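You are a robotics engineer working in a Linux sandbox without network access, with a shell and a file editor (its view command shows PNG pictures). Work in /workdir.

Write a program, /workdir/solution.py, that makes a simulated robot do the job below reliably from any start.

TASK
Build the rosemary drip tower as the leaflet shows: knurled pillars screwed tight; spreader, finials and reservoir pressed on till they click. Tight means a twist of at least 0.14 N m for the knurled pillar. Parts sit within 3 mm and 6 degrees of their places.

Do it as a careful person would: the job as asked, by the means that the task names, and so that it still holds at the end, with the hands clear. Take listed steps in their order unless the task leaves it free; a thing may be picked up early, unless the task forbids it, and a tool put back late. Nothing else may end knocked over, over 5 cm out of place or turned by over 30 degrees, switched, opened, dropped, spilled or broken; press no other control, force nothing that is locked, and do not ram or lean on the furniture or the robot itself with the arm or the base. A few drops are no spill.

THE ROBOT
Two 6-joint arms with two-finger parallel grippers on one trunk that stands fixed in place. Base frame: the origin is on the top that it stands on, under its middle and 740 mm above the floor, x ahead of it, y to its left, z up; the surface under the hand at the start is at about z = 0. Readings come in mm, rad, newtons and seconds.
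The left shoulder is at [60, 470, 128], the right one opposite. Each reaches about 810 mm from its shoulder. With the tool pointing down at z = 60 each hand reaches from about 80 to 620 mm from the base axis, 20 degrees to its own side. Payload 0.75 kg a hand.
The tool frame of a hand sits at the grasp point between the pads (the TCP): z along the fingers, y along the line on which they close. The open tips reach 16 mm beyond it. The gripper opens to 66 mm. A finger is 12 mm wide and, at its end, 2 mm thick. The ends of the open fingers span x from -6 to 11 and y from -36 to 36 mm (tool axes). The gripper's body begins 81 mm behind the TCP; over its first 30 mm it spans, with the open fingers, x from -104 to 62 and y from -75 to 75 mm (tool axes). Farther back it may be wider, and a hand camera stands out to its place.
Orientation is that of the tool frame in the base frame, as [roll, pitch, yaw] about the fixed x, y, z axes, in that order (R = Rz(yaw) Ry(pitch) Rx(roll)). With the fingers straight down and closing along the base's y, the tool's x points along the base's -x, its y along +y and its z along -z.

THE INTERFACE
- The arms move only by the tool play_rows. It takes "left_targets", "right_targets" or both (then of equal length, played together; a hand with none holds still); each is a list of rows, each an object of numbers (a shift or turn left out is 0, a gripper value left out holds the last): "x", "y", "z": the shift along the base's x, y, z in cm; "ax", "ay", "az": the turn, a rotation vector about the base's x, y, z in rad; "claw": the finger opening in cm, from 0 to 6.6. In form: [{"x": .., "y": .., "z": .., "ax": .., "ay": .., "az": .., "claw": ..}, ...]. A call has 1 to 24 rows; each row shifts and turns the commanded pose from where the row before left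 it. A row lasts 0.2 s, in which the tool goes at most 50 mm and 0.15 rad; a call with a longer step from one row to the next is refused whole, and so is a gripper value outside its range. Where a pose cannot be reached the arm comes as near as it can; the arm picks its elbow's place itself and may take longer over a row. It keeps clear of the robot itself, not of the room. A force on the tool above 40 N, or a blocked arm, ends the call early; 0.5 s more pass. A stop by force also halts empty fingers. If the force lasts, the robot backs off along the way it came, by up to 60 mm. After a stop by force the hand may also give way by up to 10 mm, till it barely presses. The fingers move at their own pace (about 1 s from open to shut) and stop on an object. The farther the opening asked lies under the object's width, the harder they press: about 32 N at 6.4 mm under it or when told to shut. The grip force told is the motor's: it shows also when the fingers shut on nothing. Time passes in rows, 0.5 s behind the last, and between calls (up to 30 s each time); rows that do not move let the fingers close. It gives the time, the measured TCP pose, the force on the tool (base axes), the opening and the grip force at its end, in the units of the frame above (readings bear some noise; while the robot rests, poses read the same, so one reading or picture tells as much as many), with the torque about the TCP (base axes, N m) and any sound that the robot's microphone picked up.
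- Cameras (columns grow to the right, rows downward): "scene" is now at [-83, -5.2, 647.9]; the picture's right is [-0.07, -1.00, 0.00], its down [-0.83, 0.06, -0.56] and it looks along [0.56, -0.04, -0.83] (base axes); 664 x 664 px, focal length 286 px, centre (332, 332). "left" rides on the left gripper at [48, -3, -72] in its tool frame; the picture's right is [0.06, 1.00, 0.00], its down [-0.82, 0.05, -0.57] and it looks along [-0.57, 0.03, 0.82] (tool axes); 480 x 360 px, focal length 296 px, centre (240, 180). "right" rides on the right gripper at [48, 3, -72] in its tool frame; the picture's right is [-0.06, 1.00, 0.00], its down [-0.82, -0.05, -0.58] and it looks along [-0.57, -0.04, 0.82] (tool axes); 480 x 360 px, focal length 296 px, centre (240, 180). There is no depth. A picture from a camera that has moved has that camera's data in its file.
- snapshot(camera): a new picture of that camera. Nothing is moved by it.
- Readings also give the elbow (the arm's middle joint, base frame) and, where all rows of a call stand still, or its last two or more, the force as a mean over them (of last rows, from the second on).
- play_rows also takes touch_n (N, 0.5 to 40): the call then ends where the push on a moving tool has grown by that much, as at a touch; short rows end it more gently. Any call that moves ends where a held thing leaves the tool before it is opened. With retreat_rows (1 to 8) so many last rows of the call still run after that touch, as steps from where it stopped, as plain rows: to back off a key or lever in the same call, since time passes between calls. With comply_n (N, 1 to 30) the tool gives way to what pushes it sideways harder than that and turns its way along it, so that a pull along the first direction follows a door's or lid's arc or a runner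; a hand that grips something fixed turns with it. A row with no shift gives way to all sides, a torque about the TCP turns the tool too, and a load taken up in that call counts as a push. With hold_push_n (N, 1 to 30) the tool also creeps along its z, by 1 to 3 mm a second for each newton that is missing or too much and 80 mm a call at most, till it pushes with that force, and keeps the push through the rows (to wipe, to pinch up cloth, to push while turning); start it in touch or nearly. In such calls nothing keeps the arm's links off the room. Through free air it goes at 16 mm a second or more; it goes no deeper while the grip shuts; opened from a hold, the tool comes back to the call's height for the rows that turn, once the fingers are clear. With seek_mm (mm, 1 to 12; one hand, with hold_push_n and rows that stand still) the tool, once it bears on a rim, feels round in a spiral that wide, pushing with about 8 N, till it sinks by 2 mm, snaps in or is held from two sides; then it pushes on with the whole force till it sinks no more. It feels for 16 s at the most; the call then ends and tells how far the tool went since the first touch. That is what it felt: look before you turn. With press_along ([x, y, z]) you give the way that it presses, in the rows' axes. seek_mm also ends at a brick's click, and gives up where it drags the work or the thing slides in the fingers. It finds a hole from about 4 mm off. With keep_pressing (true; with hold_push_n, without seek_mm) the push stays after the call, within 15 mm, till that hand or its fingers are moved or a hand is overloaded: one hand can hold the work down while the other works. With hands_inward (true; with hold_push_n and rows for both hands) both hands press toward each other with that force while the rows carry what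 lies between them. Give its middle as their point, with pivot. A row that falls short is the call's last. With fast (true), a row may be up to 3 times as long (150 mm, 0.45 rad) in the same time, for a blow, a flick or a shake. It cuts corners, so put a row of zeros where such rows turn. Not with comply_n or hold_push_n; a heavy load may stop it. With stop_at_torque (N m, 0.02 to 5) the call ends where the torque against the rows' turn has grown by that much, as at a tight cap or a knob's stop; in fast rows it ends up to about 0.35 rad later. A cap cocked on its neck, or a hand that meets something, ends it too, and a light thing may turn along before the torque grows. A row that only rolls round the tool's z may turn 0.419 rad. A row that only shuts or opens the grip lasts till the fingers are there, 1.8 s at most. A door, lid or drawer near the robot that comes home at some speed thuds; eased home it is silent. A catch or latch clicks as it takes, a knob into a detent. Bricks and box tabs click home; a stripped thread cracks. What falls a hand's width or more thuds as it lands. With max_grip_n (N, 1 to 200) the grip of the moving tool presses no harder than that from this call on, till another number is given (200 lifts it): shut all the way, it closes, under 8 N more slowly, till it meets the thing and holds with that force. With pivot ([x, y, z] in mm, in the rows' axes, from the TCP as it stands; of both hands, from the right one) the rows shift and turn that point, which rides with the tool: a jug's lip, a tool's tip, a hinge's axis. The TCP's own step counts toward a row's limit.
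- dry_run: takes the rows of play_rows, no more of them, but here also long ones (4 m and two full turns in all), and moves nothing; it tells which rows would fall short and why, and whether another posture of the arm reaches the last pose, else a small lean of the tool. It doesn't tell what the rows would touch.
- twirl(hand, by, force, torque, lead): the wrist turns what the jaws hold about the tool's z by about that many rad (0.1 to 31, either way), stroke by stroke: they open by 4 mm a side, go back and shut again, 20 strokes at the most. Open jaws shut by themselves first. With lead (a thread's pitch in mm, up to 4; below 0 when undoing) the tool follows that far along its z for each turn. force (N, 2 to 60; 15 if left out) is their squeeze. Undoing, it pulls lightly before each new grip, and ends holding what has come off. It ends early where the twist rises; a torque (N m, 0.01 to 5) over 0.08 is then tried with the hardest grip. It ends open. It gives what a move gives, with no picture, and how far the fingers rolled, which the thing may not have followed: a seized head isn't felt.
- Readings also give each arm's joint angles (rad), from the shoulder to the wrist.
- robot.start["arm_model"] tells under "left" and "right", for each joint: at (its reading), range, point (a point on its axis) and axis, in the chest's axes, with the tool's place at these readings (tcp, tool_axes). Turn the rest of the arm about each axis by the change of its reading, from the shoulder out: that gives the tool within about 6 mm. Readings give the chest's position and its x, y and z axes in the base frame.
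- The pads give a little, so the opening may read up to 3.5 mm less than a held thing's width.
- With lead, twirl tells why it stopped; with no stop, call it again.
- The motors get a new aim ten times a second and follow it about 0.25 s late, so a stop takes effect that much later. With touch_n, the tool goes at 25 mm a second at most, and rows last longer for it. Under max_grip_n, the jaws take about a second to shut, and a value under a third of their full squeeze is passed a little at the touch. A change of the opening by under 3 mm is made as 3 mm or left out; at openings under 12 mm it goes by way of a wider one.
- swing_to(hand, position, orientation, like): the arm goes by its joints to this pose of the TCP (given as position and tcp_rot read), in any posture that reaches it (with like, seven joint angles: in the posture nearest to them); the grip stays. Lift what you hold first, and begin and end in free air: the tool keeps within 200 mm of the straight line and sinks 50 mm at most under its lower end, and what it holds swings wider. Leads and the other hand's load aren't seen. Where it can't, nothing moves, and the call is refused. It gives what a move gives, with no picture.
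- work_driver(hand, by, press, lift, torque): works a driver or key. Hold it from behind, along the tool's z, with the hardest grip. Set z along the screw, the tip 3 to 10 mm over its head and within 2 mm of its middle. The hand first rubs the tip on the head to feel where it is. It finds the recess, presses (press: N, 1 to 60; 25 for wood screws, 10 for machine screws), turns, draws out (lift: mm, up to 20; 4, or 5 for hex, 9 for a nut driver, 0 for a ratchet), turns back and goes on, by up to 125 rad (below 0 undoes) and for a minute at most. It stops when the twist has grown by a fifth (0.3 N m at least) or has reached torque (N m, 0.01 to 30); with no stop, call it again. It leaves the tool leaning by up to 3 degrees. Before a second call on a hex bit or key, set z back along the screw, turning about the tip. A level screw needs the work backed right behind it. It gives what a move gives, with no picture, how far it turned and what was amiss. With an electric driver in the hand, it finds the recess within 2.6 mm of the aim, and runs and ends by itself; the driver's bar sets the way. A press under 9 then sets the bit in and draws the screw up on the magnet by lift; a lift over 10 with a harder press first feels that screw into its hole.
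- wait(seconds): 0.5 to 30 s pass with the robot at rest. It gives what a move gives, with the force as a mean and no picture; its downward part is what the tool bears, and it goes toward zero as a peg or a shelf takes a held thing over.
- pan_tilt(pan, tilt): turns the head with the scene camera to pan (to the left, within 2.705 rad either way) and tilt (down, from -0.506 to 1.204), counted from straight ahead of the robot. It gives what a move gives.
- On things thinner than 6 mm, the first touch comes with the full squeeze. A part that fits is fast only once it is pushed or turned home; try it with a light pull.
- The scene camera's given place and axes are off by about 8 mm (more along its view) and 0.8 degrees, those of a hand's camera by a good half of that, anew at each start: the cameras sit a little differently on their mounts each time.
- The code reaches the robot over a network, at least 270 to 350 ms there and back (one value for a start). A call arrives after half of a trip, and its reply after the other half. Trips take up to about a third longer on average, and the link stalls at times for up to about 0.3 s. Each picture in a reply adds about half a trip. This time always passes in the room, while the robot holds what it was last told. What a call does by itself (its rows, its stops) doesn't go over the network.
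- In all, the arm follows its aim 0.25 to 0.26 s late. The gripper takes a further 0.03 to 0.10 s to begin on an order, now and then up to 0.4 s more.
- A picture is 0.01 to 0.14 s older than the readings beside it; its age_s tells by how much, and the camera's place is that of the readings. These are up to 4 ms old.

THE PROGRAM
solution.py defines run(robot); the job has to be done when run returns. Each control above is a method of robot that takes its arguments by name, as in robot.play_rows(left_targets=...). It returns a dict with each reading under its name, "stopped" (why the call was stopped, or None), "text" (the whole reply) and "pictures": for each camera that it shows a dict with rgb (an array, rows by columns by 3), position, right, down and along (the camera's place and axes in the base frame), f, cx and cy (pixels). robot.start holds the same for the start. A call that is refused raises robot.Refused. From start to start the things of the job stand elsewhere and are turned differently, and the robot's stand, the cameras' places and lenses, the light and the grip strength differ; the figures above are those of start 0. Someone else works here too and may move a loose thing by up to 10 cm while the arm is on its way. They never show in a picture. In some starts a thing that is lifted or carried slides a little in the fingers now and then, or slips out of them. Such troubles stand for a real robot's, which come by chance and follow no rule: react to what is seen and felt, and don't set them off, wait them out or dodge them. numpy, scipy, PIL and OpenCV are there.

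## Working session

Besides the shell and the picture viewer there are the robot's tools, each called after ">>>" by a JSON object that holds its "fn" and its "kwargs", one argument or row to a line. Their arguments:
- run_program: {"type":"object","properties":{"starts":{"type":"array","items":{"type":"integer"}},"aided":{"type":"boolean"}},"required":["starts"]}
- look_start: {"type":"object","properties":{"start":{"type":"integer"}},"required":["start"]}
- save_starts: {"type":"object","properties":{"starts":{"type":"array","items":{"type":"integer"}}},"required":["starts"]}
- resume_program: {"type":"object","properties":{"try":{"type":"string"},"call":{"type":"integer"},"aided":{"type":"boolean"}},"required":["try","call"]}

Start 0 reads:
clock: 0.0
left_position: [349.3, 44.4, 213.4]
left_tcp_rot: [3.128, -0.011, 3.136]
left_wrist_force: [-0.8, 0.8, -0.4]
left_torque: [0.08, -0.02, 0.03]
left_width: 66.0
left_grasp_force: 0.0
left_joint angles: [0.974, 0.654, 0.0, 0.634, 0.002, 1.871, 0.967]
left_elbow: [189.2, 279.9, 330.0]
right_position: [367.4, -197.3, 216.1]
right_tcp_rot: [-3.133, -0.009, -3.136]
right_wrist_force: [0.9, 0.3, -0.4]
right_torque: [0.02, -0.02, -0.01]
right_width: 66.0
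right_grasp_force: 0.1
right_joint angles: [0.726, 0.185, 0.0, 1.374, 0.0, 1.597, 0.721]
right_elbow: [145.1, -394.9, 412.0]
chest position: [0.0, -0.1, 128.1]
chest axes: [[1.0, 0.0, 0.0], [0.0, 1.0, 0.0], [0.0, 0.0, 1.0]]
head pan, tilt: [-0.068, 0.974]
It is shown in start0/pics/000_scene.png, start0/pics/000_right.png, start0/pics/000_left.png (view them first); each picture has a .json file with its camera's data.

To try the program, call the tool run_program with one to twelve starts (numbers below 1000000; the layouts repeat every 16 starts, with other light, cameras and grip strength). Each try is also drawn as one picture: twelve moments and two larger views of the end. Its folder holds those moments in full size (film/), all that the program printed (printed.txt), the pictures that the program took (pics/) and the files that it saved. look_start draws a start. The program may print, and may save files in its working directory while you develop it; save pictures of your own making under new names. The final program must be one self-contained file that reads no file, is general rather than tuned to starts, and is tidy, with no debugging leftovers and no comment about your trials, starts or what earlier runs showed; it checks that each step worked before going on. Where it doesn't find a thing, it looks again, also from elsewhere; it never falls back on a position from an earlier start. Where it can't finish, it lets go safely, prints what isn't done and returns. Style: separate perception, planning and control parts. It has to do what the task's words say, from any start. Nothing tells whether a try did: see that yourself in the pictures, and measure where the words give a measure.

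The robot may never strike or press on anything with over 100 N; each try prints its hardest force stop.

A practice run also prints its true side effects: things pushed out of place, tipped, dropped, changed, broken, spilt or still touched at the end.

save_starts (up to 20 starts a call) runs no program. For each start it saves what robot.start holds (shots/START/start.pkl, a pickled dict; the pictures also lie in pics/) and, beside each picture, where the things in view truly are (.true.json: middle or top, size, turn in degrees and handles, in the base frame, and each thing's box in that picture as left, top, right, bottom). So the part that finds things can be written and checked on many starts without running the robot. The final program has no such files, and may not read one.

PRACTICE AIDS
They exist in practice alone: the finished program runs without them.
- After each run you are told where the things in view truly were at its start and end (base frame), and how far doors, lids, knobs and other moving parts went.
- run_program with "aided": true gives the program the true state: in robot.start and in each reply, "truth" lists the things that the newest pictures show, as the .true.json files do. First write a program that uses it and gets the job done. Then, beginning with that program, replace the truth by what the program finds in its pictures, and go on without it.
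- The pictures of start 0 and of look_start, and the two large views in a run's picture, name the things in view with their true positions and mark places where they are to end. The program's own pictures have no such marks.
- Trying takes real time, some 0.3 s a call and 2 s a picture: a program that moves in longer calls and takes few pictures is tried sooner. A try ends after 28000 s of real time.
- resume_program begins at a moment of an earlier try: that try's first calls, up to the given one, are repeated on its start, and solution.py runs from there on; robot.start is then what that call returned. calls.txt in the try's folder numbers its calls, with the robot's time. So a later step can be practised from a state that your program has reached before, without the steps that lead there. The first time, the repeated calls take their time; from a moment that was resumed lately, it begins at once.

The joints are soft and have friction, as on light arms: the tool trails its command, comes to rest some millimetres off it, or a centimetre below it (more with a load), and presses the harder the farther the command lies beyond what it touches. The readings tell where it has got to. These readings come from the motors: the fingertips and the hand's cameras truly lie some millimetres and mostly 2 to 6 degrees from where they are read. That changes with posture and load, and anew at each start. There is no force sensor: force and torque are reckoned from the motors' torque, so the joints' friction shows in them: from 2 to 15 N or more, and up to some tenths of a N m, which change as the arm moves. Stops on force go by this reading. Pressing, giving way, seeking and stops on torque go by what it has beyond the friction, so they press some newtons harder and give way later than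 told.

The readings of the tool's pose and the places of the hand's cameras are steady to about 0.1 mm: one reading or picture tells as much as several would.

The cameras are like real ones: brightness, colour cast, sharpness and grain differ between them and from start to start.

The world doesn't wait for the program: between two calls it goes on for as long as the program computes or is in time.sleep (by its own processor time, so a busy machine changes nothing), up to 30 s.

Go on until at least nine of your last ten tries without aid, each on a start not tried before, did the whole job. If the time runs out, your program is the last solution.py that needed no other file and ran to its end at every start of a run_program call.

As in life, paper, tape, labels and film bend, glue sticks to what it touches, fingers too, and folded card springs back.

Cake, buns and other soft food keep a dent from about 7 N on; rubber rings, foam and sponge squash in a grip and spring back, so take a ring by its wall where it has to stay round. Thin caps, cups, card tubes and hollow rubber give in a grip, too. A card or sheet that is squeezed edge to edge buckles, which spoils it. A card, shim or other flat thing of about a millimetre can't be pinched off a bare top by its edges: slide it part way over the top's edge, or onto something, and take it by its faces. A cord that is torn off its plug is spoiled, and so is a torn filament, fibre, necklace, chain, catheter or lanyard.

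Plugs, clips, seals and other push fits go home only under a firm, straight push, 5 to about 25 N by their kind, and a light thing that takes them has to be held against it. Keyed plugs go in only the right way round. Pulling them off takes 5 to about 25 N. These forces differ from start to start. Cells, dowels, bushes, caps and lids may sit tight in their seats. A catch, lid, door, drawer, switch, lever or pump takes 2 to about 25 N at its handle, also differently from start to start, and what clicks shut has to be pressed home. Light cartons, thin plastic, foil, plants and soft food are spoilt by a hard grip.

```bash
cd /workdir && ls -laR . | head -50 && cat start0/pics/*.json && nproc && free -g && python3 -V
```

```text
.:
total 16
drwxr-xr-x  4 agent agent 4096 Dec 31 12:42 .
drwxr-xr-x 22 root  root  4096 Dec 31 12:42 ..
drwxr-xr-x  2 agent agent 4096 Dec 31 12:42 pics
drwxr-xr-x  3 agent agent 4096 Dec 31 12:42 start0

./pics:
total 8
drwxr-xr-x 2 agent agent 4096 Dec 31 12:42 .
drwxr-xr-x 4 agent agent 4096 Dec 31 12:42 ..

./start0:
total 12
drwxr-xr-x 3 agent agent 4096 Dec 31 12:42 .
drwxr-xr-x 4 agent agent 4096 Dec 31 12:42 ..
drwxr-xr-x 2 agent agent 4096 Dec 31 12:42 pics

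./start0/pics:
total 1168
drwxr-xr-x 2 agent agent   4096 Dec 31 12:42 .
drwxr-xr-x 3 agent agent   4096 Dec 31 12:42 ..
-rw-r--r-- 1 agent agent    191 Jan  1  1970 000_left.json
-rw-r--r-- 1 agent agent 248193 Jan  1  1970 000_left.png
-rw-r--r-- 1 agent agent    198 Jan  1  1970 000_right.json
-rw-r--r-- 1 agent agent 239699 Jan  1  1970 000_right.png
-rw-r--r-- 1 agent agent    194 Jan  1  1970 000_scene.json
-rw-r--r-- 1 agent agent 681720 Jan  1  1970 000_scene.png
{"position": [302.6, 40.6, 286.0], "right": [-0.055, 0.9984, 0.0131], "down": [0.8223, 0.0379, 0.5678], "along": [0.5664, 0.042, -0.823], "f": 296.3, "cx": 240.0, "cy": 180.0, "age_s": 0.081}{"position": [320.3, -192.8, 287.9], "right": [0.0542, 0.9984, -0.0111], "down": [0.8211, -0.0382, 0.5696], "along": [0.5682, -0.0401, -0.8219], "f": 296.3, "cx": 240.0, "cy": 180.0, "age_s": 0.076}{"position": [-83.0, -5.2, 647.9], "right": [-0.0672, -0.9977, 0.0], "down": [-0.8251, 0.0556, -0.5622], "along": [0.5609, -0.0378, -0.827], "f": 285.9, "cx": 332.0, "cy": 332.0, "age_s": 0.078}2
               total        used        free      shared  buff/cache   available
Mem:               3           0           3           0           0           3
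Swap:              0           0           0
Python 3.13.15
```

View /workdir/start0/pics/000_scene.png

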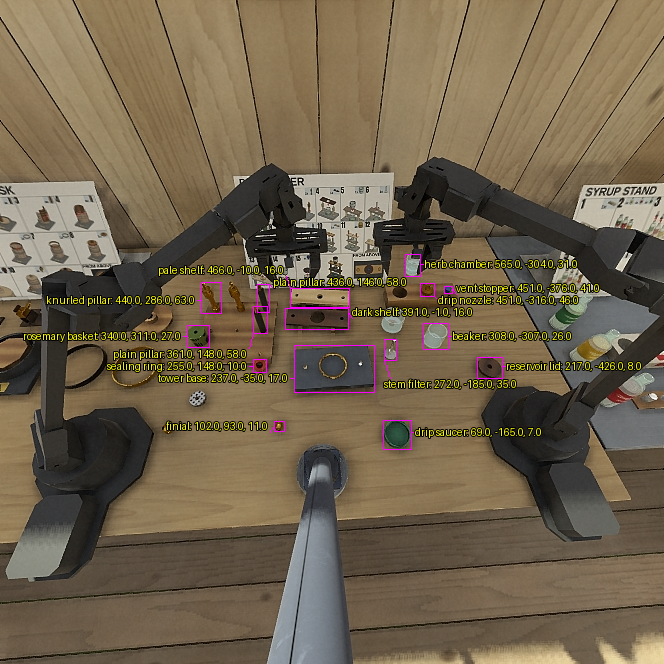

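View /workdir/start0/pics/000_right.png

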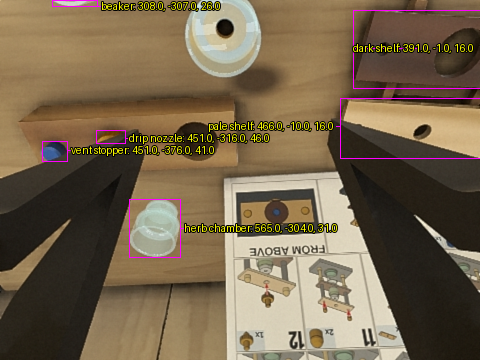

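View /workdir/start0/pics/000_left.png

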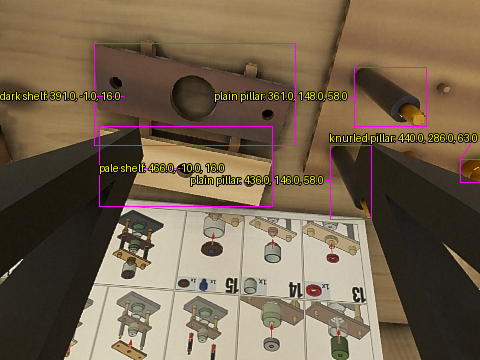

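>>> {"fn": "save_starts", "kwargs": {
  "starts": [0,1,2,3,4,5,6,7,8,9,10,11,12,13,14,15]
}}

```text
shots/0: start.pkl, pics/000_scene.true.json, pics/000_right.true.json, pics/000_left.true.json
shots/1: start.pkl, pics/000_scene.true.json, pics/000_right.true.json, pics/000_left.true.json
shots/2: start.pkl, pics/000_scene.true.json, pics/000_right.true.json, pics/000_left.true.json
shots/3: start.pkl, pics/000_scene.true.json, pics/000_right.true.json, pics/000_left.true.json
shots/4: start.pkl, pics/000_scene.true.json, pics/000_right.true.json, pics/000_left.true.json
shots/5: start.pkl, pics/000_scene.true.json, pics/000_right.true.json, pics/000_left.true.json
shots/6: start.pkl, pics/000_scene.true.json, pics/000_right.true.json, pics/000_left.true.json
shots/7: start.pkl, pics/000_scene.true.json, pics/000_right.true.json, pics/000_left.true.json
shots/8: start.pkl, pics/000_scene.true.json, pics/000_right.true.json, pics/000_left.true.json
shots/9: start.pkl, pics/000_scene.true.json, pics/000_right.true.json, pics/000_left.true.json
shots/10: start.pkl, pics/000_scene.true.json, pics/000_right.true.json, pics/000_left.true.json
shots/11: start.pkl, pics/000_scene.true.json, pics/000_right.true.json, pics/000_left.true.json
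shots/12: start.pkl, pics/000_scene.true.json, pics/000_right.true.json, pics/000_left.true.json
shots/13: start.pkl, pics/000_scene.true.json, pics/000_right.true.json, pics/000_left.true.json
shots/14: start.pkl, pics/000_scene.true.json, pics/000_right.true.json, pics/000_left.true.json
shots/15: start.pkl, pics/000_scene.true.json, pics/000_right.true.json, pics/000_left.true.json
```

```bash
cd /workdir && ls -R shots | head -40; pip list 2>/dev/null
```

```text
shots:
0
1
10
11
12
13
14
15
2
3
4
5
6
7
8
9

shots/0:
pics
start.pkl

shots/0/pics:
000_left.json
000_left.png
000_left.true.json
000_right.json
000_right.png
000_right.true.json
000_scene.json
000_scene.png
000_scene.true.json

shots/1:
pics
start.pkl

shots/1/pics:
000_left.json
000_left.png
```

```bash
cd /workdir && cat shots/0/pics/000_scene.true.json; echo; cat shots/0/pics/000_right.true.json; echo; python3 -c "
import pickle
d=pickle.load(open('shots/0/start.pkl','rb'))
for k,v in d.items():
    if k=='pictures':
        for c,p in v.items(): print(c,{a:(b if a!='rgb' else b.shape) for a,b in p.items()})
    else: print(k,':',v)
"; python3 -c "
import numpy, scipy, cv2, PIL; print(numpy.__version__, scipy.__version__, cv2.__version__, PIL.__version__)
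import importlib
for m in 'torch sklearn matplotlib numba jax skimage mujoco'.split():
    try: importlib.import_module(m); print(m,'yes')
    except Exception as e: print(m,'no')
"; which gcc g++ cc clang
```

```text
{"time_s": 0.0, "things": [{"name": "tower base", "centre": [237.0, -35.0, 17.0], "size": [190.0, 110.0, 33.0], "yaw": 91.0, "tilt": 0, "foot_top_z": [0.0, 33.0], "box": [294, 345, 374, 392]}, {"name": "drip saucer", "centre": [69.0, -165.0, 7.0], "size": [58.0, 58.0, 14.0], "yaw": -32.0, "tilt": 0, "foot_top_z": [0.0, 14.0], "box": [383, 420, 411, 449]}, {"name": "beaker", "centre": [308.0, -307.0, 26.0], "size": [49.0, 49.0, 52.0], "yaw": -44.0, "tilt": 0, "foot_top_z": [0.0, 52.0], "box": [423, 323, 448, 349]}, {"name": "plain pillar", "centre": [436.0, 146.0, 58.0], "size": [18.0, 18.0, 100.0], "yaw": -92.0, "tilt": 0, "foot_top_z": [8.0, 108.0], "box": [257, 284, 269, 312]}, {"name": "plain pillar", "centre": [361.0, 148.0, 58.0], "size": [18.0, 18.0, 100.0], "yaw": -92.0, "tilt": 0, "foot_top_z": [8.0, 108.0], "box": [253, 306, 267, 333]}, {"name": "dark shelf", "centre": [391.0, -1.0, 16.0], "size": [170.0, 56.0, 8.0], "yaw": -97.0, "tilt": 0, "foot_top_z": [12.0, 20.0], "box": [285, 308, 348, 329]}, {"name": "pale shelf", "centre": [466.0, -10.0, 16.0], "size": [170.0, 56.0, 8.0], "yaw": -97.0, "tilt": 0, "foot_top_z": [12.0, 20.0], "box": [290, 288, 349, 307]}, {"name": "herb chamber", "centre": [565.0, -304.0, 31.0], "size": [52.0, 52.0, 62.0], "yaw": -163.0, "tilt": 0, "foot_top_z": [0.0, 62.0], "box": [405, 254, 420, 276]}, {"name": "stem filter", "centre": [272.0, -185.0, 35.0], "size": [31.0, 31.0, 70.0], "yaw": -138.0, "tilt": 0, "foot_top_z": [0.0, 70.0], "box": [384, 339, 396, 360]}, {"name": "rosemary basket", "centre": [340.0, 311.0, 27.0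], "size": [43.0, 43.0, 37.0], "yaw": 73.0, "tilt": 0, "foot_top_z": [8.0, 45.0], "box": [187, 325, 209, 347]}, {"name": "drip nozzle", "centre": [451.0, -316.0, 46.0], "size": [36.0, 36.0, 47.0], "yaw": -90.0, "tilt": 0, "foot_top_z": [22.0, 69.0], "box": [420, 283, 434, 296]}, {"name": "sealing ring", "centre": [255.0, 148.0, 10.0], "size": [32.0, 30.0, 8.0], "yaw": 1.0, "tilt": 22, "foot_top_z": [0.0, 20.0], "box": [253, 359, 266, 372]}, {"name": "reservoir lid", "centre": [217.0, -426.0, 8.0], "size": [56.0, 55.0, 15.0], "yaw": -27.0, "tilt": 0, "foot_top_z": [0.0, 15.0], "box": [477, 357, 502, 378]}, {"name": "vent stopper", "centre": [451.0, -376.0, 41.0], "size": [18.0, 18.0, 25.0], "yaw": -90.0, "tilt": 0, "foot_top_z": [28.0, 53.0], "box": [444, 286, 452, 293]}, {"name": "knurled pillar", "centre": [440.0, 286.0, 63.0], "size": [25.0, 25.0, 110.0], "yaw": -92.0, "tilt": 0, "foot_top_z": [8.0, 118.0], "box": [201, 282, 221, 313]}, {"name": "finial", "centre": [102.0, 93.0, 11.0], "size": [19.0, 19.0, 22.0], "yaw": 145.0, "tilt": 0, "foot_top_z": [0.0, 22.0], "box": [274, 421, 284, 431]}]}
{"time_s": 0.0, "things": [{"name": "tower base", "centre": [237.0, -35.0, 17.0], "size": [190.0, 110.0, 33.0], "yaw": 91.0, "tilt": 0, "foot_top_z": [0.0, 33.0]}, {"name": "drip saucer", "centre": [69.0, -165.0, 7.0], "size": [58.0, 58.0, 14.0], "yaw": -32.0, "tilt": 0, "foot_top_z": [0.0, 14.0]}, {"name": "beaker", "centre": [308.0, -307.0, 26.0], "size": [49.0, 49.0, 52.0], "yaw": -44.0, "tilt": 0, "foot_top_z": [0.0, 52.0], "box": [52, 0, 97, 6]}, {"name": "plain pillar", "centre": [436.0, 146.0, 58.0], "size": [18.0, 18.0, 100.0], "yaw": -92.0, "tilt": 0, "foot_top_z": [8.0, 108.0]}, {"name": "plain pillar", "centre": [361.0, 148.0, 58.0], "size": [18.0, 18.0, 100.0], "yaw":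 -92.0, "tilt": 0, "foot_top_z": [8.0, 108.0]}, {"name": "dark shelf", "centre": [391.0, -1.0, 16.0], "size": [170.0, 56.0, 8.0], "yaw": -97.0, "tilt": 0, "foot_top_z": [12.0, 20.0], "box": [353, 10, 480, 88]}, {"name": "pale shelf", "centre": [466.0, -10.0, 16.0], "size": [170.0, 56.0, 8.0], "yaw": -97.0, "tilt": 0, "foot_top_z": [12.0, 20.0], "box": [340, 98, 480, 158]}, {"name": "herb chamber", "centre": [565.0, -304.0, 31.0], "size": [52.0, 52.0, 62.0], "yaw": -163.0, "tilt": 0, "foot_top_z": [0.0, 62.0], "box": [129, 199, 180, 257]}, {"name": "stem filter", "centre": [272.0, -185.0, 35.0], "size": [31.0, 31.0, 70.0], "yaw": -138.0, "tilt": 0, "foot_top_z": [0.0, 70.0]}, {"name": "rosemary basket", "centre": [340.0, 311.0, 27.0], "size": [43.0, 43.0, 37.0], "yaw": 73.0, "tilt": 0, "foot_top_z": [8.0, 45.0]}, {"name": "drip nozzle", "centre": [451.0, -316.0, 46.0], "size": [36.0, 36.0, 47.0], "yaw": -90.0, "tilt": 0, "foot_top_z": [22.0, 69.0], "box": [96, 130, 125, 143]}, {"name": "sealing ring", "centre": [255.0, 148.0, 10.0], "size": [32.0, 30.0, 8.0], "yaw": 1.0, "tilt": 22, "foot_top_z": [0.0, 20.0]}, {"name": "reservoir lid", "centre": [217.0, -426.0, 8.0], "size": [56.0, 55.0, 15.0], "yaw": -27.0, "tilt": 0, "foot_top_z": [0.0, 15.0]}, {"name": "vent stopper", "centre": [451.0, -376.0, 41.0], "size": [18.0, 18.0, 25.0], "yaw": -90.0, "tilt": 0, "foot_top_z": [28.0, 53.0], "box": [42, 141, 67, 161]}, {"name": "knurled pillar", "centre": [440.0, 286.0, 63.0], "size": [25.0, 25.0, 110.0], "yaw": -92.0, "tilt": 0, "foot_top_z": [8.0, 118.0]}, {"name": "finial", "centre": [102.0, 93.0, 11.0], "size": [19.0, 19.0, 22.0], "yaw": 145.0, "tilt": 0, "foot_top_z": [0.0, 22.0]}]}
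stopped : None
text : clock: 0.0
left_position: [349.3, 44.4, 213.4]
left_tcp_rot: [3.128, -0.011, 3.136]
left_wrist_force: [-0.8, 0.8, -0.4]
left_torque: [0.08, -0.02, 0.03]
left_width: 66.0
left_grasp_force: 0.0
left_joint angles: [0.974, 0.654, 0.0, 0.634, 0.002, 1.871, 0.967]
left_elbow: [189.2, 279.9, 330.0]
right_position: [367.4, -197.3, 216.1]
right_tcp_rot: [-3.133, -0.009, -3.136]
right_wrist_force: [0.9, 0.3, -0.4]
right_torque: [0.02, -0.02, -0.01]
right_width: 66.0
right_grasp_force: 0.1
right_joint angles: [0.726, 0.185, 0.0, 1.374, 0.0, 1.597, 0.721]
right_elbow: [145.1, -394.9, 412.0]
chest position: [0.0, -0.1, 128.1]
chest axes: [[1.0, 0.0, 0.0], [0.0, 1.0, 0.0], [0.0, 0.0, 1.0]]
head pan, tilt: [-0.068, 0.974]
clock : 0.0
left_position : [349.3, 44.4, 213.4]
left_tcp_rot : [3.128, -0.011, 3.136]
left_wrist_force : [-0.8, 0.8, -0.4]
left_torque : [0.08, -0.02, 0.03]
left_width : 66.0
left_grasp_force : 0.0
left_joint angles : [0.974, 0.654, 0.0, 0.634, 0.002, 1.871, 0.967]
left_elbow : [189.2, 279.9, 330.0]
right_position : [367.4, -197.3, 216.1]
right_tcp_rot : [-3.133, -0.009, -3.136]
right_wrist_force : [0.9, 0.3, -0.4]
right_torque : [0.02, -0.02, -0.01]
right_width : 66.0
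right_grasp_force : 0.1
right_joint angles : [0.726, 0.185, 0.0, 1.374, 0.0, 1.597, 0.721]
right_elbow : [145.1, -394.9, 412.0]
chest position : [0.0, -0.1, 128.1]
chest axes : [[1.0, 0.0, 0.0], [0.0, 1.0, 0.0], [0.0, 0.0, 1.0]]
head pan, tilt : [-0.068, 0.974]
scene {'position': array([-83. ,  -5.2, 647.9]), 'right': array([-0.0672, -0.9977,  0.    ]), 'down': array([-0.8251,  0.0556, -0.5622]), 'along': array([ 0.5609, -0.0378, -0.827 ]), 'f': 285.9, 'cx': 332.0, 'cy': 332.0, 'age_s': 0.078, 'rgb': (664, 664, 3)}
right {'position': array([ 320.3, -192.8,  287.9]), 'right': array([ 0.0542,  0.9984, -0.0111]), 'down': array([ 0.8211, -0.0382,  0.5696]), 'along': array([ 0.5682, -0.0401, -0.8219]), 'f': 296.3, 'cx': 240.0, 'cy': 180.0, 'age_s': 0.076, 'rgb': (360, 480, 3)}
left {'position': array([302.6,  40.6, 286. ]), 'right': array([-0.055 ,  0.9984,  0.0131]), 'down': array([0.8223, 0.0379, 0.5678]), 'along': array([ 0.5664,  0.042 , -0.823 ]), 'f': 296.3, 'cx': 240.0, 'cy': 180.0, 'age_s': 0.081, 'rgb': (360, 480, 3)}
arm_model : {'left': {'at': [0.97302, 0.65467, 0.0, 0.63425, 0.00157, 1.87047, 0.96691], 'range': [[-3.05433, 3.05433], [-1.81514, 1.22173], [0.0, 0.0], [0.03491, 3.10669], [-3.05433, 3.05433], [-1.8326, 2.19911], [-3.05433, 3.05433]], 'point': [[60.0, 470.0, -48.0], [60.0, 470.0, 0.0], [60.0, 470.0, 0.0], [189.4, 280.0, 201.8], [297.5, 121.2, 257.4], [351.6, 41.8, 285.2], [350.4, 43.2, 180.5]], 'axis': [[0.0, 0.0, -1.0], [0.8266, 0.5628, 0.0], [0.0, 0.0, 0.0], [0.8266, 0.5628, 0.0], [-0.5406, 0.794, -0.2781], [0.8269, 0.5624, -0.0016], [0.0113, -0.0138, 0.9998]], 'slides': [False, False, False, False, False, False, False], 'tcp': [349.4, 44.5, 85.5], 'tool_axes': [[-0.9999, 0.0057, 0.0105], [0.0058, 0.9999, 0.0137], [-0.0105, 0.0138, -0.9999]]}, 'right':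 {'at': [0.72641, 0.18466, 0.0, 1.37392, -0.00087, 1.59645, 0.721], 'range': [[-3.05433, 3.05433], [-1.81514, 1.22173], [0.0, 0.0], [0.03491, 3.10669], [-3.05433, 3.05433], [-1.8326, 2.19911], [-3.05433, 3.05433]], 'point': [[60.0, -470.0, -48.0], [60.0, -470.0, 0.0], [60.0, -470.0, 0.0], [144.9, -394.5, 284.0], [294.4, -261.7, 286.5], [369.2, -195.3, 287.7], [368.2, -196.3, 183.0]], 'axis': [[0.0, 0.0, 1.0], [-0.6642, 0.7475, 0.0], [0.0, 0.0, 0.0], [-0.6642, 0.7475, 0.0], [0.7475, 0.6642, 0.0123], [-0.6642, 0.7475, -0.0009], [-0.0094, -0.0095, -0.9999]], 'slides': [False, False, False, False, False, False, False], 'tcp': [367.4, -197.2, 88.0], 'tool_axes': [[-1.0, -0.0047, 0.0086], [-0.0047, 0.9999, -0.0094], [-0.0086, -0.0095, -0.9999]]}}
2.3.5 1.16.1 4.12.0 12.3.0
torch no
sklearn no
matplotlib no
numba no
jax no
skimage no
mujoco yeswhich: no gcc in (/usr/local/sbin:/usr/local/bin:/usr/sbin:/usr/bin:/sbin:/bin)
which: no g++ in (/usr/local/sbin:/usr/local/bin:/usr/sbin:/usr/bin:/sbin:/bin)
which: no cc in (/usr/local/sbin:/usr/local/bin:/usr/sbin:/usr/bin:/sbin:/bin)
which: no clang in (/usr/local/sbin:/usr/local/bin:/usr/sbin:/usr/bin:/sbin:/bin)
```

View /workdir/shots/1/pics/000_scene.png

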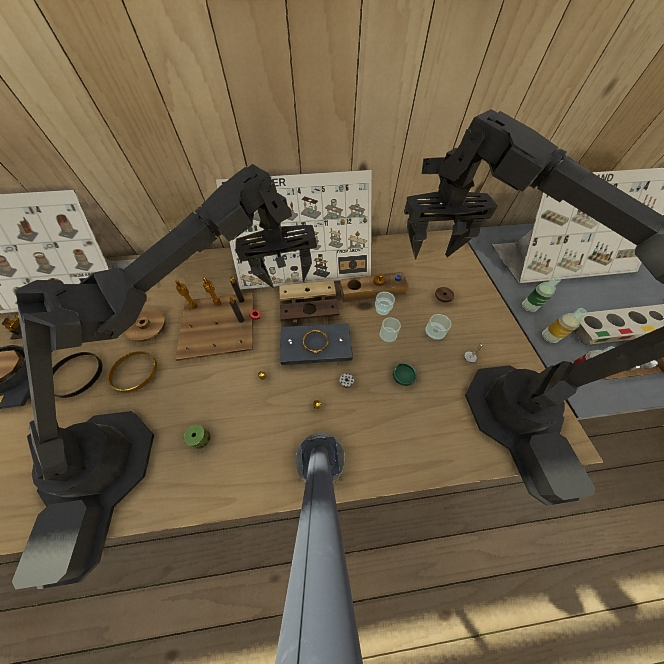

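```bash
cd /workdir && python3 -c "
import json,collections
D=collections.defaultdict(list)
for s in range(16):
    t=json.load(open(f'shots/{s}/pics/000_scene.true.json'))
    for x in t['things']:
        D[x['name']].append((s,x))
for n,l in D.items():
    print('==',n,l[0][1]['size'], set(k for s,x in l for k in x))
    print('; '.join(f\"{s}:{int(x['centre'][0])},{int(x['centre'][1])} z{int(x['foot_top_z'][0])}-{int(x['foot_top_z'][1])}\"+(f\" y{int(x['yaw'])}\" if 'shelf' in n or 'base' in n else '')+(f\" t{x['tilt']}\" if x['tilt'] else '') for s,x in l))
    print(set(tuple(x['size']) for s,x in l))
"

```

```text
== tower base [190.0, 110.0, 33.0] {'yaw', 'name', 'centre', 'tilt', 'box', 'size', 'foot_top_z'}
0:237,-35 z0-33 y91; 1:291,-17 z0-33 y-93; 2:216,-88 z0-33 y-90; 3:224,-36 z0-33 y-89; 4:269,11 z0-33 y-98; 5:176,-37 z0-33 y-87; 6:280,2 z0-33 y-88; 7:189,57 z0-33 y83; 8:240,-60 z0-33 y-90; 9:292,5 z0-33 y-87; 10:227,-2 z0-33 y-68; 11:201,-7 z0-33 y6; 12:211,-20 z0-33 y167; 13:287,-105 z0-33 y-91; 14:165,-74 z0-33 y-90; 15:265,-5 z0-33 y92
{(190.0, 110.0, 33.0)}
== drip saucer [58.0, 58.0, 14.0] {'yaw', 'name', 'centre', 'tilt', 'box', 'size', 'foot_top_z'}
0:69,-165 z0-14; 1:172,-233 z0-14; 2:88,-157 z0-14; 3:127,-221 z0-14; 4:227,-187 z0-14; 5:141,-223 z0-14; 6:238,-232 z0-14; 7:152,-115 z0-14; 8:531,-388 z0-14; 9:190,-256 z0-14; 10:90,-139 z0-14; 11:247,-205 z0-14; 12:325,-292 z0-14; 13:146,-173 z0-14; 14:170,-318 z0-14; 15:305,-475 z0-14
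{(58.0, 58.0, 14.0)}
== beaker [49.0, 49.0, 52.0] {'yaw', 'name', 'centre', 'tilt', 'box', 'size', 'foot_top_z'}
0:308,-307 z0-52; 1:298,-223 z0-52; 2:323,-410 z0-52; 3:246,-512 z0-52; 4:281,-371 z0-52; 5:72,-335 z0-52; 6:349,-198 z0-52; 7:70,-170 z0-52; 8:34,-333 z0-52; 9:109,-41 z0-52; 10:298,-195 z0-52; 11:218,-348 z0-52; 12:157,-165 z0-52; 13:297,-549 z0-52; 14:70,-251 z0-52; 15:377,-232 z0-52
{(49.0, 49.0, 52.0)}
== plain pillar [18.0, 18.0, 100.0] {'yaw', 'name', 'centre', 'tilt', 'box', 'size', 'foot_top_z'}
0:436,146 z8-108; 0:361,148 z8-108; 1:471,191 z8-108; 1:396,188 z8-108; 2:370,55 z8-108; 2:295,55 z8-108; 3:370,105 z8-108; 3:295,105 z8-108; 4:420,205 z8-108; 4:345,205 z8-108; 5:370,105 z8-108; 5:295,105 z8-108; 6:420,155 z8-108; 6:345,155 z8-108; 7:370,205 z8-108; 7:295,205 z8-108; 8:370,105 z8-108; 8:295,105 z8-108; 9:419,159 z8-108; 9:344,158 z8-108; 10:420,155 z8-108; 10:345,155 z8-108; 11:420,155 z8-108; 11:345,155 z8-108; 12:420,105 z8-108; 12:345,105 z8-108; 13:428,47 z8-108; 13:353,49 z8-108; 14:376,192 z8-108; 14:301,189 z8-108; 15:420,155 z8-108; 15:345,155 z8-108
{(18.0, 18.0, 100.0)}
== dark shelf [170.0, 56.0, 8.0] {'yaw', 'name', 'centre', 'tilt', 'box', 'size', 'foot_top_z'}
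0:391,-1 z12-20 y-97; 1:404,-10 z12-20 y-90; 2:338,-139 z12-20 y-88; 3:350,-77 z12-20 y-86; 4:393,46 z12-20 y-86; 5:333,-54 z12-20 y-90; 6:392,11 z12-20 y-90; 7:327,66 z12-20 y-98; 8:354,-60 z12-20 y-90; 9:404,-10 z12-20 y-90; 10:384,20 z12-20 y-88; 11:374,1 z12-20 y-97; 12:371,-51 z12-20 y-91; 13:404,-110 z12-20 y-90; 14:329,44 z12-20 y-85; 15:381,15 z12-20 y-97
{(170.0, 56.0, 8.0)}
== pale shelf [170.0, 56.0, 8.0] {'yaw', 'name', 'centre', 'tilt', 'box', 'size', 'foot_top_z'}
0:466,-10 z12-20 y-97; 1:480,-10 z12-20 y-90; 2:414,-135 z12-20 y-88; 3:426,-72 z12-20 y-86; 4:469,51 z12-20 y-86; 5:409,-54 z12-20 y-90; 6:468,11 z12-20 y-90; 7:402,57 z12-20 y-98; 8:430,-60 z12-20 y-90; 9:480,-10 z12-20 y-90; 10:460,23 z12-20 y-88; 11:450,-8 z12-20 y-97; 12:447,-52 z12-20 y-91; 13:480,-110 z12-20 y-90; 14:405,51 z12-20 y-85; 15:456,6 z12-20 y-97
{(170.0, 56.0, 8.0)}
== herb chamber [52.0, 52.0, 62.0] {'yaw', 'name', 'centre', 'tilt', 'box', 'size', 'foot_top_z'}
0:565,-304 z0-62; 1:381,-225 z0-62; 2:518,-393 z0-62; 3:225,-227 z0-62; 4:349,-202 z0-62; 5:533,-337 z0-62; 6:241,-148 z0-62; 7:292,-228 z0-62; 8:258,-397 z0-62; 9:513,-264 z0-62; 10:291,-476 z0-62; 11:542,-299 z0-62; 12:366,-396 z0-62; 13:258,-278 z0-62; 14:343,-397 z0-62; 15:160,-272 z0-62
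{(52.0, 52.0, 62.0)}
== stem filter [31.0, 31.0, 70.0] {'yaw', 'name', 'centre', 'tilt', 'box', 'size', 'foot_top_z'}
0:272,-185 z0-70; 1:200,-423 z0-70; 2:278,-551 z0-70; 3:41,-178 z0-70; 4:536,-349 z0-70; 5:312,-375 z0-70; 6:87,-176 z0-70; 7:493,-280 z0-70; 8:205,-318 z0-70; 9:598,-270 z0-70; 10:193,-326 z0-70; 11:117,-146 z0-70; 12:170,-247 z0-70; 13:375,-272 z0-70; 14:277,-99 z0-70; 15:278,-171 z0-70
{(31.0, 31.0, 70.0)}
== rosemary basket [43.0, 43.0, 37.0] {'yaw', 'name', 'centre', 'tilt', 'box', 'size', 'foot_top_z'}
0:340,311 z8-45; 1:81,263 z0-37; 2:479,173 z0-37; 3:68,163 z0-37; 4:506,381 z0-37; 5:207,197 z8-45; 6:512,312 z0-37; 7:230,317 z8-45; 8:455,280 z0-37; 9:247,197 z8-45; 10:159,204 z0-37; 11:499,341 z0-37; 12:140,240 z0-37; 13:534,269 z0-37; 14:228,71 z0-37; 15:515,336 z0-37
{(43.0, 43.0, 37.0)}
== drip nozzle [36.0, 36.0, 47.0] {'yaw', 'name', 'centre', 'tilt', 'box', 'size', 'foot_top_z'}
0:451,-316 z22-69; 1:466,-229 z22-69; 2:405,-365 z22-69; 3:336,-307 z22-69; 4:434,-189 z22-69; 5:384,-280 z22-69; 6:444,-230 z22-69; 7:405,-198 z22-69; 8:424,-328 z22-69; 9:446,-259 z22-69; 10:406,-254 z22-69; 11:445,-254 z22-69; 12:455,-315 z22-69; 13:467,-406 z22-69; 14:408,-180 z22-69; 15:465,-276 z22-69
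{(36.0, 36.0, 47.0)}
== sealing ring [32.0, 30.0, 8.0] {'yaw', 'name', 'centre', 'tilt', 'box', 'size', 'foot_top_z'}
0:255,148 z0-20 t22; 1:412,150 z0-18 t20; 2:152,226 z0-8; 3:345,312 z0-8; 4:473,191 z0-8; 5:455,191 z0-8; 6:364,360 z0-8; 7:461,288 z0-8; 8:132,110 z0-8; 9:105,199 z0-8; 10:513,287 z0-8; 11:119,160 z0-8; 12:183,323 z0-8; 13:137,203 z0-8; 14:439,311 z0-8; 15:313,295 z8-16
{(32.0, 30.0, 8.0)}
== reservoir lid [56.0, 55.0, 15.0] {'yaw', 'name', 'centre', 'tilt', 'box', 'size', 'foot_top_z'}
0:217,-426 z0-15; 1:415,-429 z0-15; 2:118,-313 z0-15; 3:468,-356 z0-15; 4:561,-252 z0-15; 5:181,-324 z0-15; 6:363,-381 z0-15; 7:102,-300 z0-15; 8:223,-224 z0-15; 9:332,-298 z0-15; 10:551,-433 z0-15; 11:329,-394 z0-15; 12:639,-341 z0-15; 13:216,-383 z0-15; 14:304,-251 z0-15; 15:186,-167 z0-15
{(56.0, 55.0, 15.0)}
== vent stopper [18.0, 18.0, 25.0] {'yaw', 'name', 'centre', 'tilt', 'box', 'size', 'foot_top_z'}
0:451,-376 z28-53; 1:469,-289 z28-53; 2:405,-425 z28-53; 3:350,-365 z28-53; 4:428,-248 z28-53; 5:388,-340 z28-53; 6:441,-290 z28-53; 7:401,-258 z28-53; 8:426,-388 z28-53; 9:443,-319 z28-53; 10:411,-314 z28-53; 11:450,-314 z28-53; 12:455,-375 z28-53; 13:467,-466 z28-53; 14:417,-240 z28-53; 15:459,-336 z28-53
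{(18.0, 18.0, 25.0)}
== knurled pillar [25.0, 25.0, 110.0] {'yaw', 'name', 'centre', 'tilt', 'box', 'size', 'foot_top_z'}
0:440,286 z8-118; 1:465,331 z8-118; 2:370,195 z8-118; 3:370,245 z8-118; 4:420,345 z8-118; 5:370,245 z8-118; 6:420,295 z8-118; 7:370,345 z8-118; 8:370,245 z8-118; 9:416,299 z8-118; 10:420,295 z8-118; 11:420,295 z8-118; 12:420,245 z8-118; 13:432,187 z8-118; 14:370,332 z8-118; 15:420,295 z8-118
{(25.0, 25.0, 110.0)}
== finial [19.0, 19.0, 22.0] {'yaw', 'name', 'centre', 'tilt', 'box', 'size', 'foot_top_z'}
0:102,93 z0-22; 1:123,-4 z0-22; 2:80,140 z0-22; 3:216,161 z8-30; 4:174,158 z0-22; 5:34,107 z0-22; 6:481,181 z0-22; 7:239,396 z-2-21 t90; 8:462,189 z0-22; 9:487,152 z0-22; 10:279,265 z8-30; 11:212,358 z0-22; 12:420,59 z0-22; 13:196,123 z0-22; 14:139,312 z0-22; 15:114,16 z0-22
{(19.0, 19.0, 22.0)}
```

```bash
mkdir -p /workdir/dev && cd /workdir && cat > solution.py <<'EOF'
import numpy as np
from scipy.spatial.transform import Rotation as Ro

def rot(rpy): return Ro.from_euler('xyz', rpy).as_matrix()

class Arm:
    def __init__(s, robot, side):
        s.r=robot; s.side=side
        s.p=np.array(robot.start[side+'_position'],float); s.R=rot(robot.start[side+'_tcp_rot'])
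    def move(s,p,R=None,**kw):
        p=np.array(p,float); R=s.R if R is None else R
        d=p-s.p; w=Ro.from_matrix(R@s.R.T).as_rotvec()
        n=int(max(1,np.ceil(np.linalg.norm(d)/35),np.ceil(np.linalg.norm(w)/0.12)))
        row=dict(x=d[0]/n/10,y=d[1]/n/10,z=d[2]/n/10,ax=w[0]/n,ay=w[1]/n,az=w[2]/n)
        while n>0:
            k=min(n,24); n-=k
            o=s.r.play_rows(**{s.side+'_targets':[row]*k},**kw)
        s.p=p; s.R=R
        print(s.side,'cmd',p.round(1),'got',o[s.side+'_position'],o['stopped'],list(o['pictures']))
        return o

def run(robot):
    L=Arm(robot,'left'); R=Arm(robot,'right')
    D=rot([np.pi,0,np.pi])
    o=L.move([300,400,250],D); print(o['text']); print(o.keys())
    R.move([300,-400,250],D)
    o=robot.snapshot(camera='scene'); print(o['text'])
    T=Ro.from_euler('y',-0.25).as_matrix()@D
    for z,x in ((250,480),(170,450)):
        for y in (-200,-110,-20):
            R.move([x,y,z],T); robot.snapshot(camera='right')
    R.move([300,-400,250],D)
    for z,x in ((250,480),(190,450)):
        for y in (160,70):
            L.move([x,y,z],T); robot.snapshot(camera='left')
    o=robot.dry_run(left_targets=[dict(x=30,z=10)]); print(o)
EOF
```

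```text
(no output)
```

>>> {"fn": "run_program", "kwargs": {
  "starts": [0]
}}

```text
start 0: the program ran to its end; ended at 34 s after 25 calls; force stops 0; side effects: none; picture: runs/002_start0/film.png
truly, at the start (base frame, mm): tower base middle [237.0, -35.0, 17.0], turned 91.0 degrees; drip saucer middle [69.0, -165.0, 7.0], turned -32.0 degrees; beaker middle [308.0, -307.0, 26.0], turned -44.0 degrees; plain pillar middle [436.0, 146.0, 58.0], turned -92.0 degrees; plain pillar middle [361.0, 148.0, 58.0], turned -92.0 degrees; dark shelf middle [391.0, -1.0, 16.0], turned -97.0 degrees; pale shelf middle [466.0, -10.0, 16.0], turned -97.0 degrees; herb chamber middle [565.0, -304.0, 31.0], turned -163.0 degrees; stem filter middle [272.0, -185.0, 35.0], turned -138.0 degrees; rosemary basket middle [340.0, 311.0, 27.0], turned 73.0 degrees; drip nozzle middle [451.0, -316.0, 46.0], turned -90.0 degrees; sealing ring middle [255.0, 148.0, 10.0], turned 1.0 degrees; reservoir lid middle [217.0, -426.0, 8.0], turned -27.0 degrees; vent stopper middle [451.0, -376.0, 41.0], turned -90.0 degrees; knurled pillar middle [440.0, 286.0, 63.0], turned -92.0 degrees; finial middle [102.0, 93.0, 11.0], turned 145.0 degrees
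truly, at the end (base frame, mm): tower base middle [237.0, -35.0, 17.0], turned 91.0 degrees; drip saucer middle [69.0, -165.0, 7.0], turned -32.0 degrees; beaker middle [308.0, -307.0, 26.0], turned -44.0 degrees; plain pillar middle [436.0, 146.0, 58.0], turned -92.0 degrees; plain pillar middle [361.0, 148.0, 58.0], turned -92.0 degrees; dark shelf middle [391.0, -1.0, 16.0], turned -97.0 degrees; pale shelf middle [466.0, -10.0, 16.0], turned -97.0 degrees; herb chamber middle [565.0, -304.0, 31.0], turned -163.0 degrees; stem filter middle [272.0, -185.0, 35.0], turned -138.0 degrees; rosemary basket middle [340.0, 311.0, 27.0], turned 73.0 degrees; drip nozzle middle [451.0, -316.0, 46.0], turned -90.0 degrees; sealing ring middle [255.0, 148.0, 10.0], turned 1.0 degrees; reservoir lid middle [217.0, -426.0, 8.0], turned -27.0 degrees; vent stopper middle [451.0, -376.0, 41.0], turned -90.0 degrees; knurled pillar middle [440.0, 286.0, 63.0], turned -92.0 degrees; finial middle [102.0, 93.0, 11.0], turned 145.0 degrees
left cmd [300. 400. 250.] got [305.3, 395.2, 258.7] None []
clock: 3.0
left_position: [305.3, 395.2, 258.7]
left_tcp_rot: [-3.133, 0.003, -3.14]
left_wrist_force: [8.9, -2.0, 4.1]
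left_torque: [-0.03, -0.31, 0.02]
left_width: 66.0
left_grasp_force: 0.0
left_joint angles: [0.29, -0.339, 0.0, 1.817, 0.009, 1.658, 0.291]
left_elbow: [18.0, 482.0, 431.0]
right_position: [367.7, -197.0, 215.1]
right_tcp_rot: [-3.135, -0.007, -3.136]
right_wrist_force: [3.2, 3.2, 1.9]
right_torque: [-0.09, 0.11, 0.0]
right_width: 66.0
right_grasp_force: 0.1
right_joint angles: [0.726, 0.185, 0.0, 1.377, 0.0, 1.592, 0.721]
right_elbow: [145.1, -394.9, 412.0]
left joints allow a turn about the tool's z of: [3.316, -2.618]
chest position: [0.0, -0.1, 128.1]
chest axes: [[1.0, 0.0, 0.0], [0.0, 1.0, 0.0], [0.0, 0.0, 1.0]]
head pan, tilt: [-0.068, 0.974]
dict_keys(['stopped', 'text', 'clock', 'left_position', 'left_tcp_rot', 'left_wrist_force', 'left_torque', 'left_width', 'left_grasp_force', 'left_joint angles', 'left_elbow', 'right_position', 'right_tcp_rot', 'right_wrist_force', 'right_torque', 'right_width', 'right_grasp_force', 'right_joint angles', 'right_elbow', "left joints allow a turn about the tool's z of", 'chest position', 'chest axes', 'head pan, tilt', 'pictures'])
right cmd [ 300. -400.  250.] got [303.7, -396.6, 249.8] None []
taken
right cmd [ 480. -200.  250.] got [480.3, -198.6, 249.1] None []
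right cmd [ 480. -110.  250.] got [482.0, -109.4, 247.8] None []
right cmd [480. -20. 250.] got [482.8, -109.1, 249.3] None []
right cmd [ 450. -200.  170.] got [449.5, -286.4, 165.6] None []
right cmd [ 450. -110.  170.] got [446.5, -199.4, 167.6] None []
right cmd [450. -20. 170.] got [446.7, -110.9, 165.8] None []
right cmd [ 300. -400.  250.] got [302.0, -488.5, 250.6] None []
left cmd [480. 160. 250.] got [479.6, 159.1, 250.9] None []
left cmd [480.  70. 250.] got [480.0, 109.8, 251.3] None []
left cmd [450. 160. 190.] got [448.6, 200.4, 184.0] None []
left cmd [450.  70. 190.] got [444.9, 112.3, 191.5] None []
{'stopped': None, 'text': 'left hand would fall short: row 1 (row 1: the arm is stretched; short by 251.0 mm and 0.0 rad; no clear posture reaches the last pose from here)', 'left hand would fall short': 'row 1 (row 1: the arm is stretched; short by 251.0 mm and 0.0 rad; no clear posture reaches the last pose from here)', 'pictures': {}}
```

```bash
cd /workdir && ls -R runs/002_start0 | head -80; cat runs/002_start0/calls.txt | head -30
```

```text
runs/002_start0:
calls.txt
film
film.png
pics
printed.txt
solution.py

runs/002_start0/film:
00_0s.png
01_5s.png
02_5s.png
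03_6s.png
04_11s.png
05_17s.png
06_17s.png
07_23s.png
08_28s.png
09_33s.png
10_33s.png
11_34s.png

runs/002_start0/pics:
000_left.json
000_left.png
000_right.json
000_right.png
000_scene.json
000_scene.png
004_scene.json
004_scene.png
006_right.json
006_right.png
008_right.json
008_right.png
011_right.json
011_right.png
013_right.json
013_right.png
016_right.json
016_right.png
018_right.json
018_right.png
022_left.json
022_left.png
024_left.json
024_left.png
027_left.json
027_left.png
029_left.json
029_left.png
1 3.0 s play_rows
2 5.3 s play_rows
3 5.7 s snapshot
4 8.4 s play_rows
5 8.7 s snapshot
6 10.5 s play_rows
7 10.9 s snapshot
8 12.1 s play_rows
9 12.5 s snapshot
10 15.0 s play_rows
11 15.3 s snapshot
12 17.0 s play_rows
13 17.4 s snapshot
14 19.1 s play_rows
15 19.5 s snapshot
16 23.0 s play_rows
17 25.8 s play_rows
18 26.2 s snapshot
19 27.8 s play_rows
20 28.2 s snapshot
21 30.2 s play_rows
22 30.6 s snapshot
23 32.3 s play_rows
24 32.7 s snapshot
25 33.3 s dry_run
```

View /workdir/runs/002_start0/film.png

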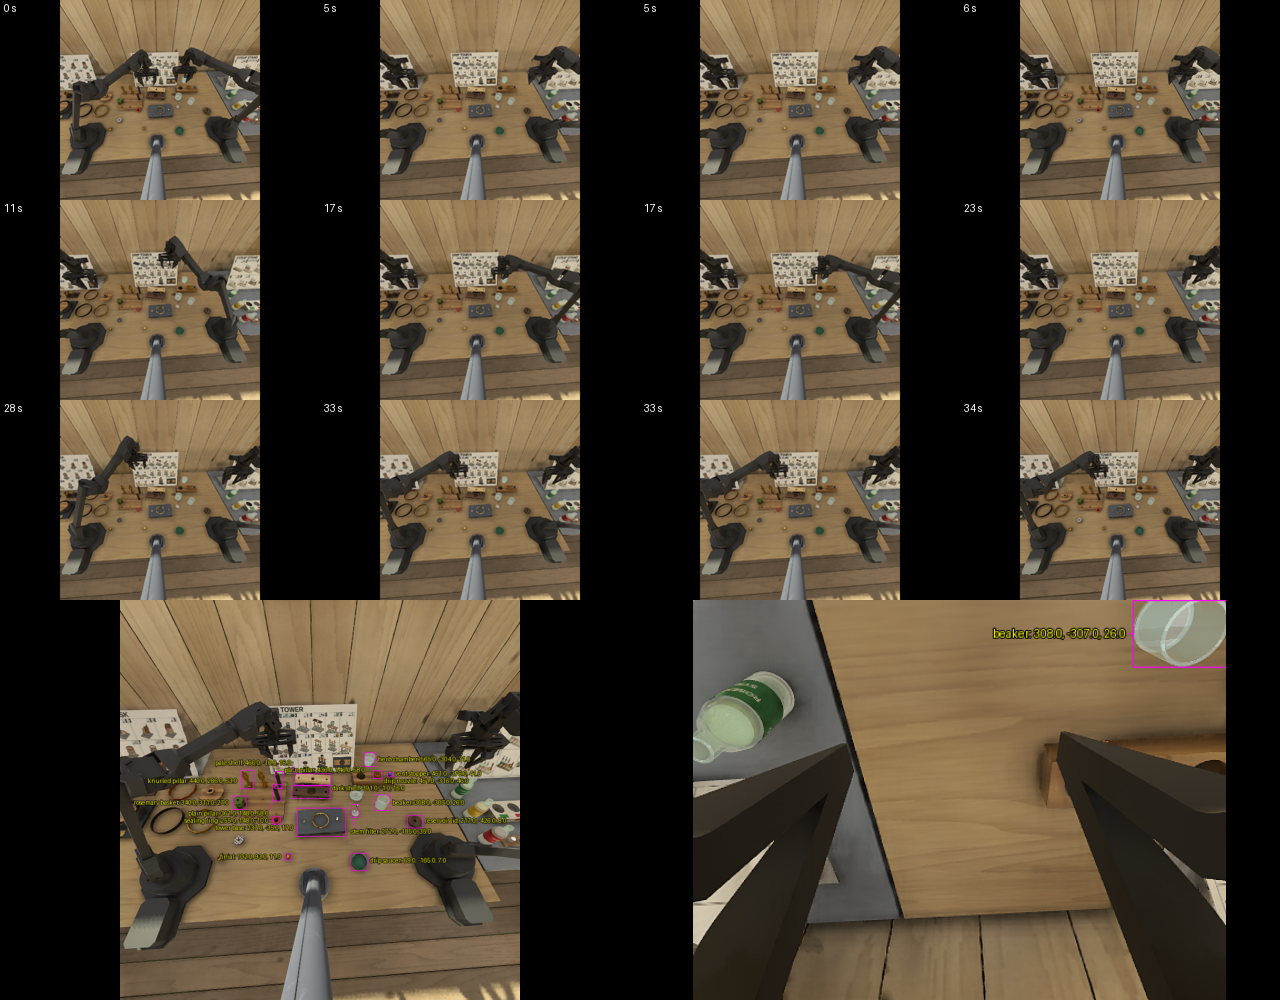

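```bash
cd /workdir && cat > dev/mont.py <<'EOF'
import sys,cv2,numpy as np,os
# mont.py out cols scale rot files...
out=sys.argv[1]; cols=int(sys.argv[2]); sc=float(sys.argv[3]); rot=int(sys.argv[4]); fs=sys.argv[5:]
ims=[]
for f in fs:
    im=cv2.imread(f)
    if rot: im=im[::-1,::-1].copy()
    im=cv2.resize(im,None,fx=sc,fy=sc,interpolation=cv2.INTER_CUBIC if sc>1 else cv2.INTER_AREA)
    cv2.putText(im,os.path.basename(f)[:-4],(3,14),0,0.45,(0,255,255),1)
    ims.append(im)
h=max(i.shape[0] for i in ims); w=max(i.shape[1] for i in ims)
rows=(len(ims)+cols-1)//cols
M=np.zeros((rows*h,cols*w,3),np.uint8)
for k,i in enumerate(ims): M[k//cols*h:k//cols*h+i.shape[0],k%cols*w:k%cols*w+i.shape[1]]=i
cv2.imwrite(out,M)
EOF
P=runs/002_start0/pics; python3 dev/mont.py /tmp/m.jpg 2 1.6 1 $P/008_right.png $P/018_right.png $P/024_left.png $P/029_left.png
```

```text
(no output)
```

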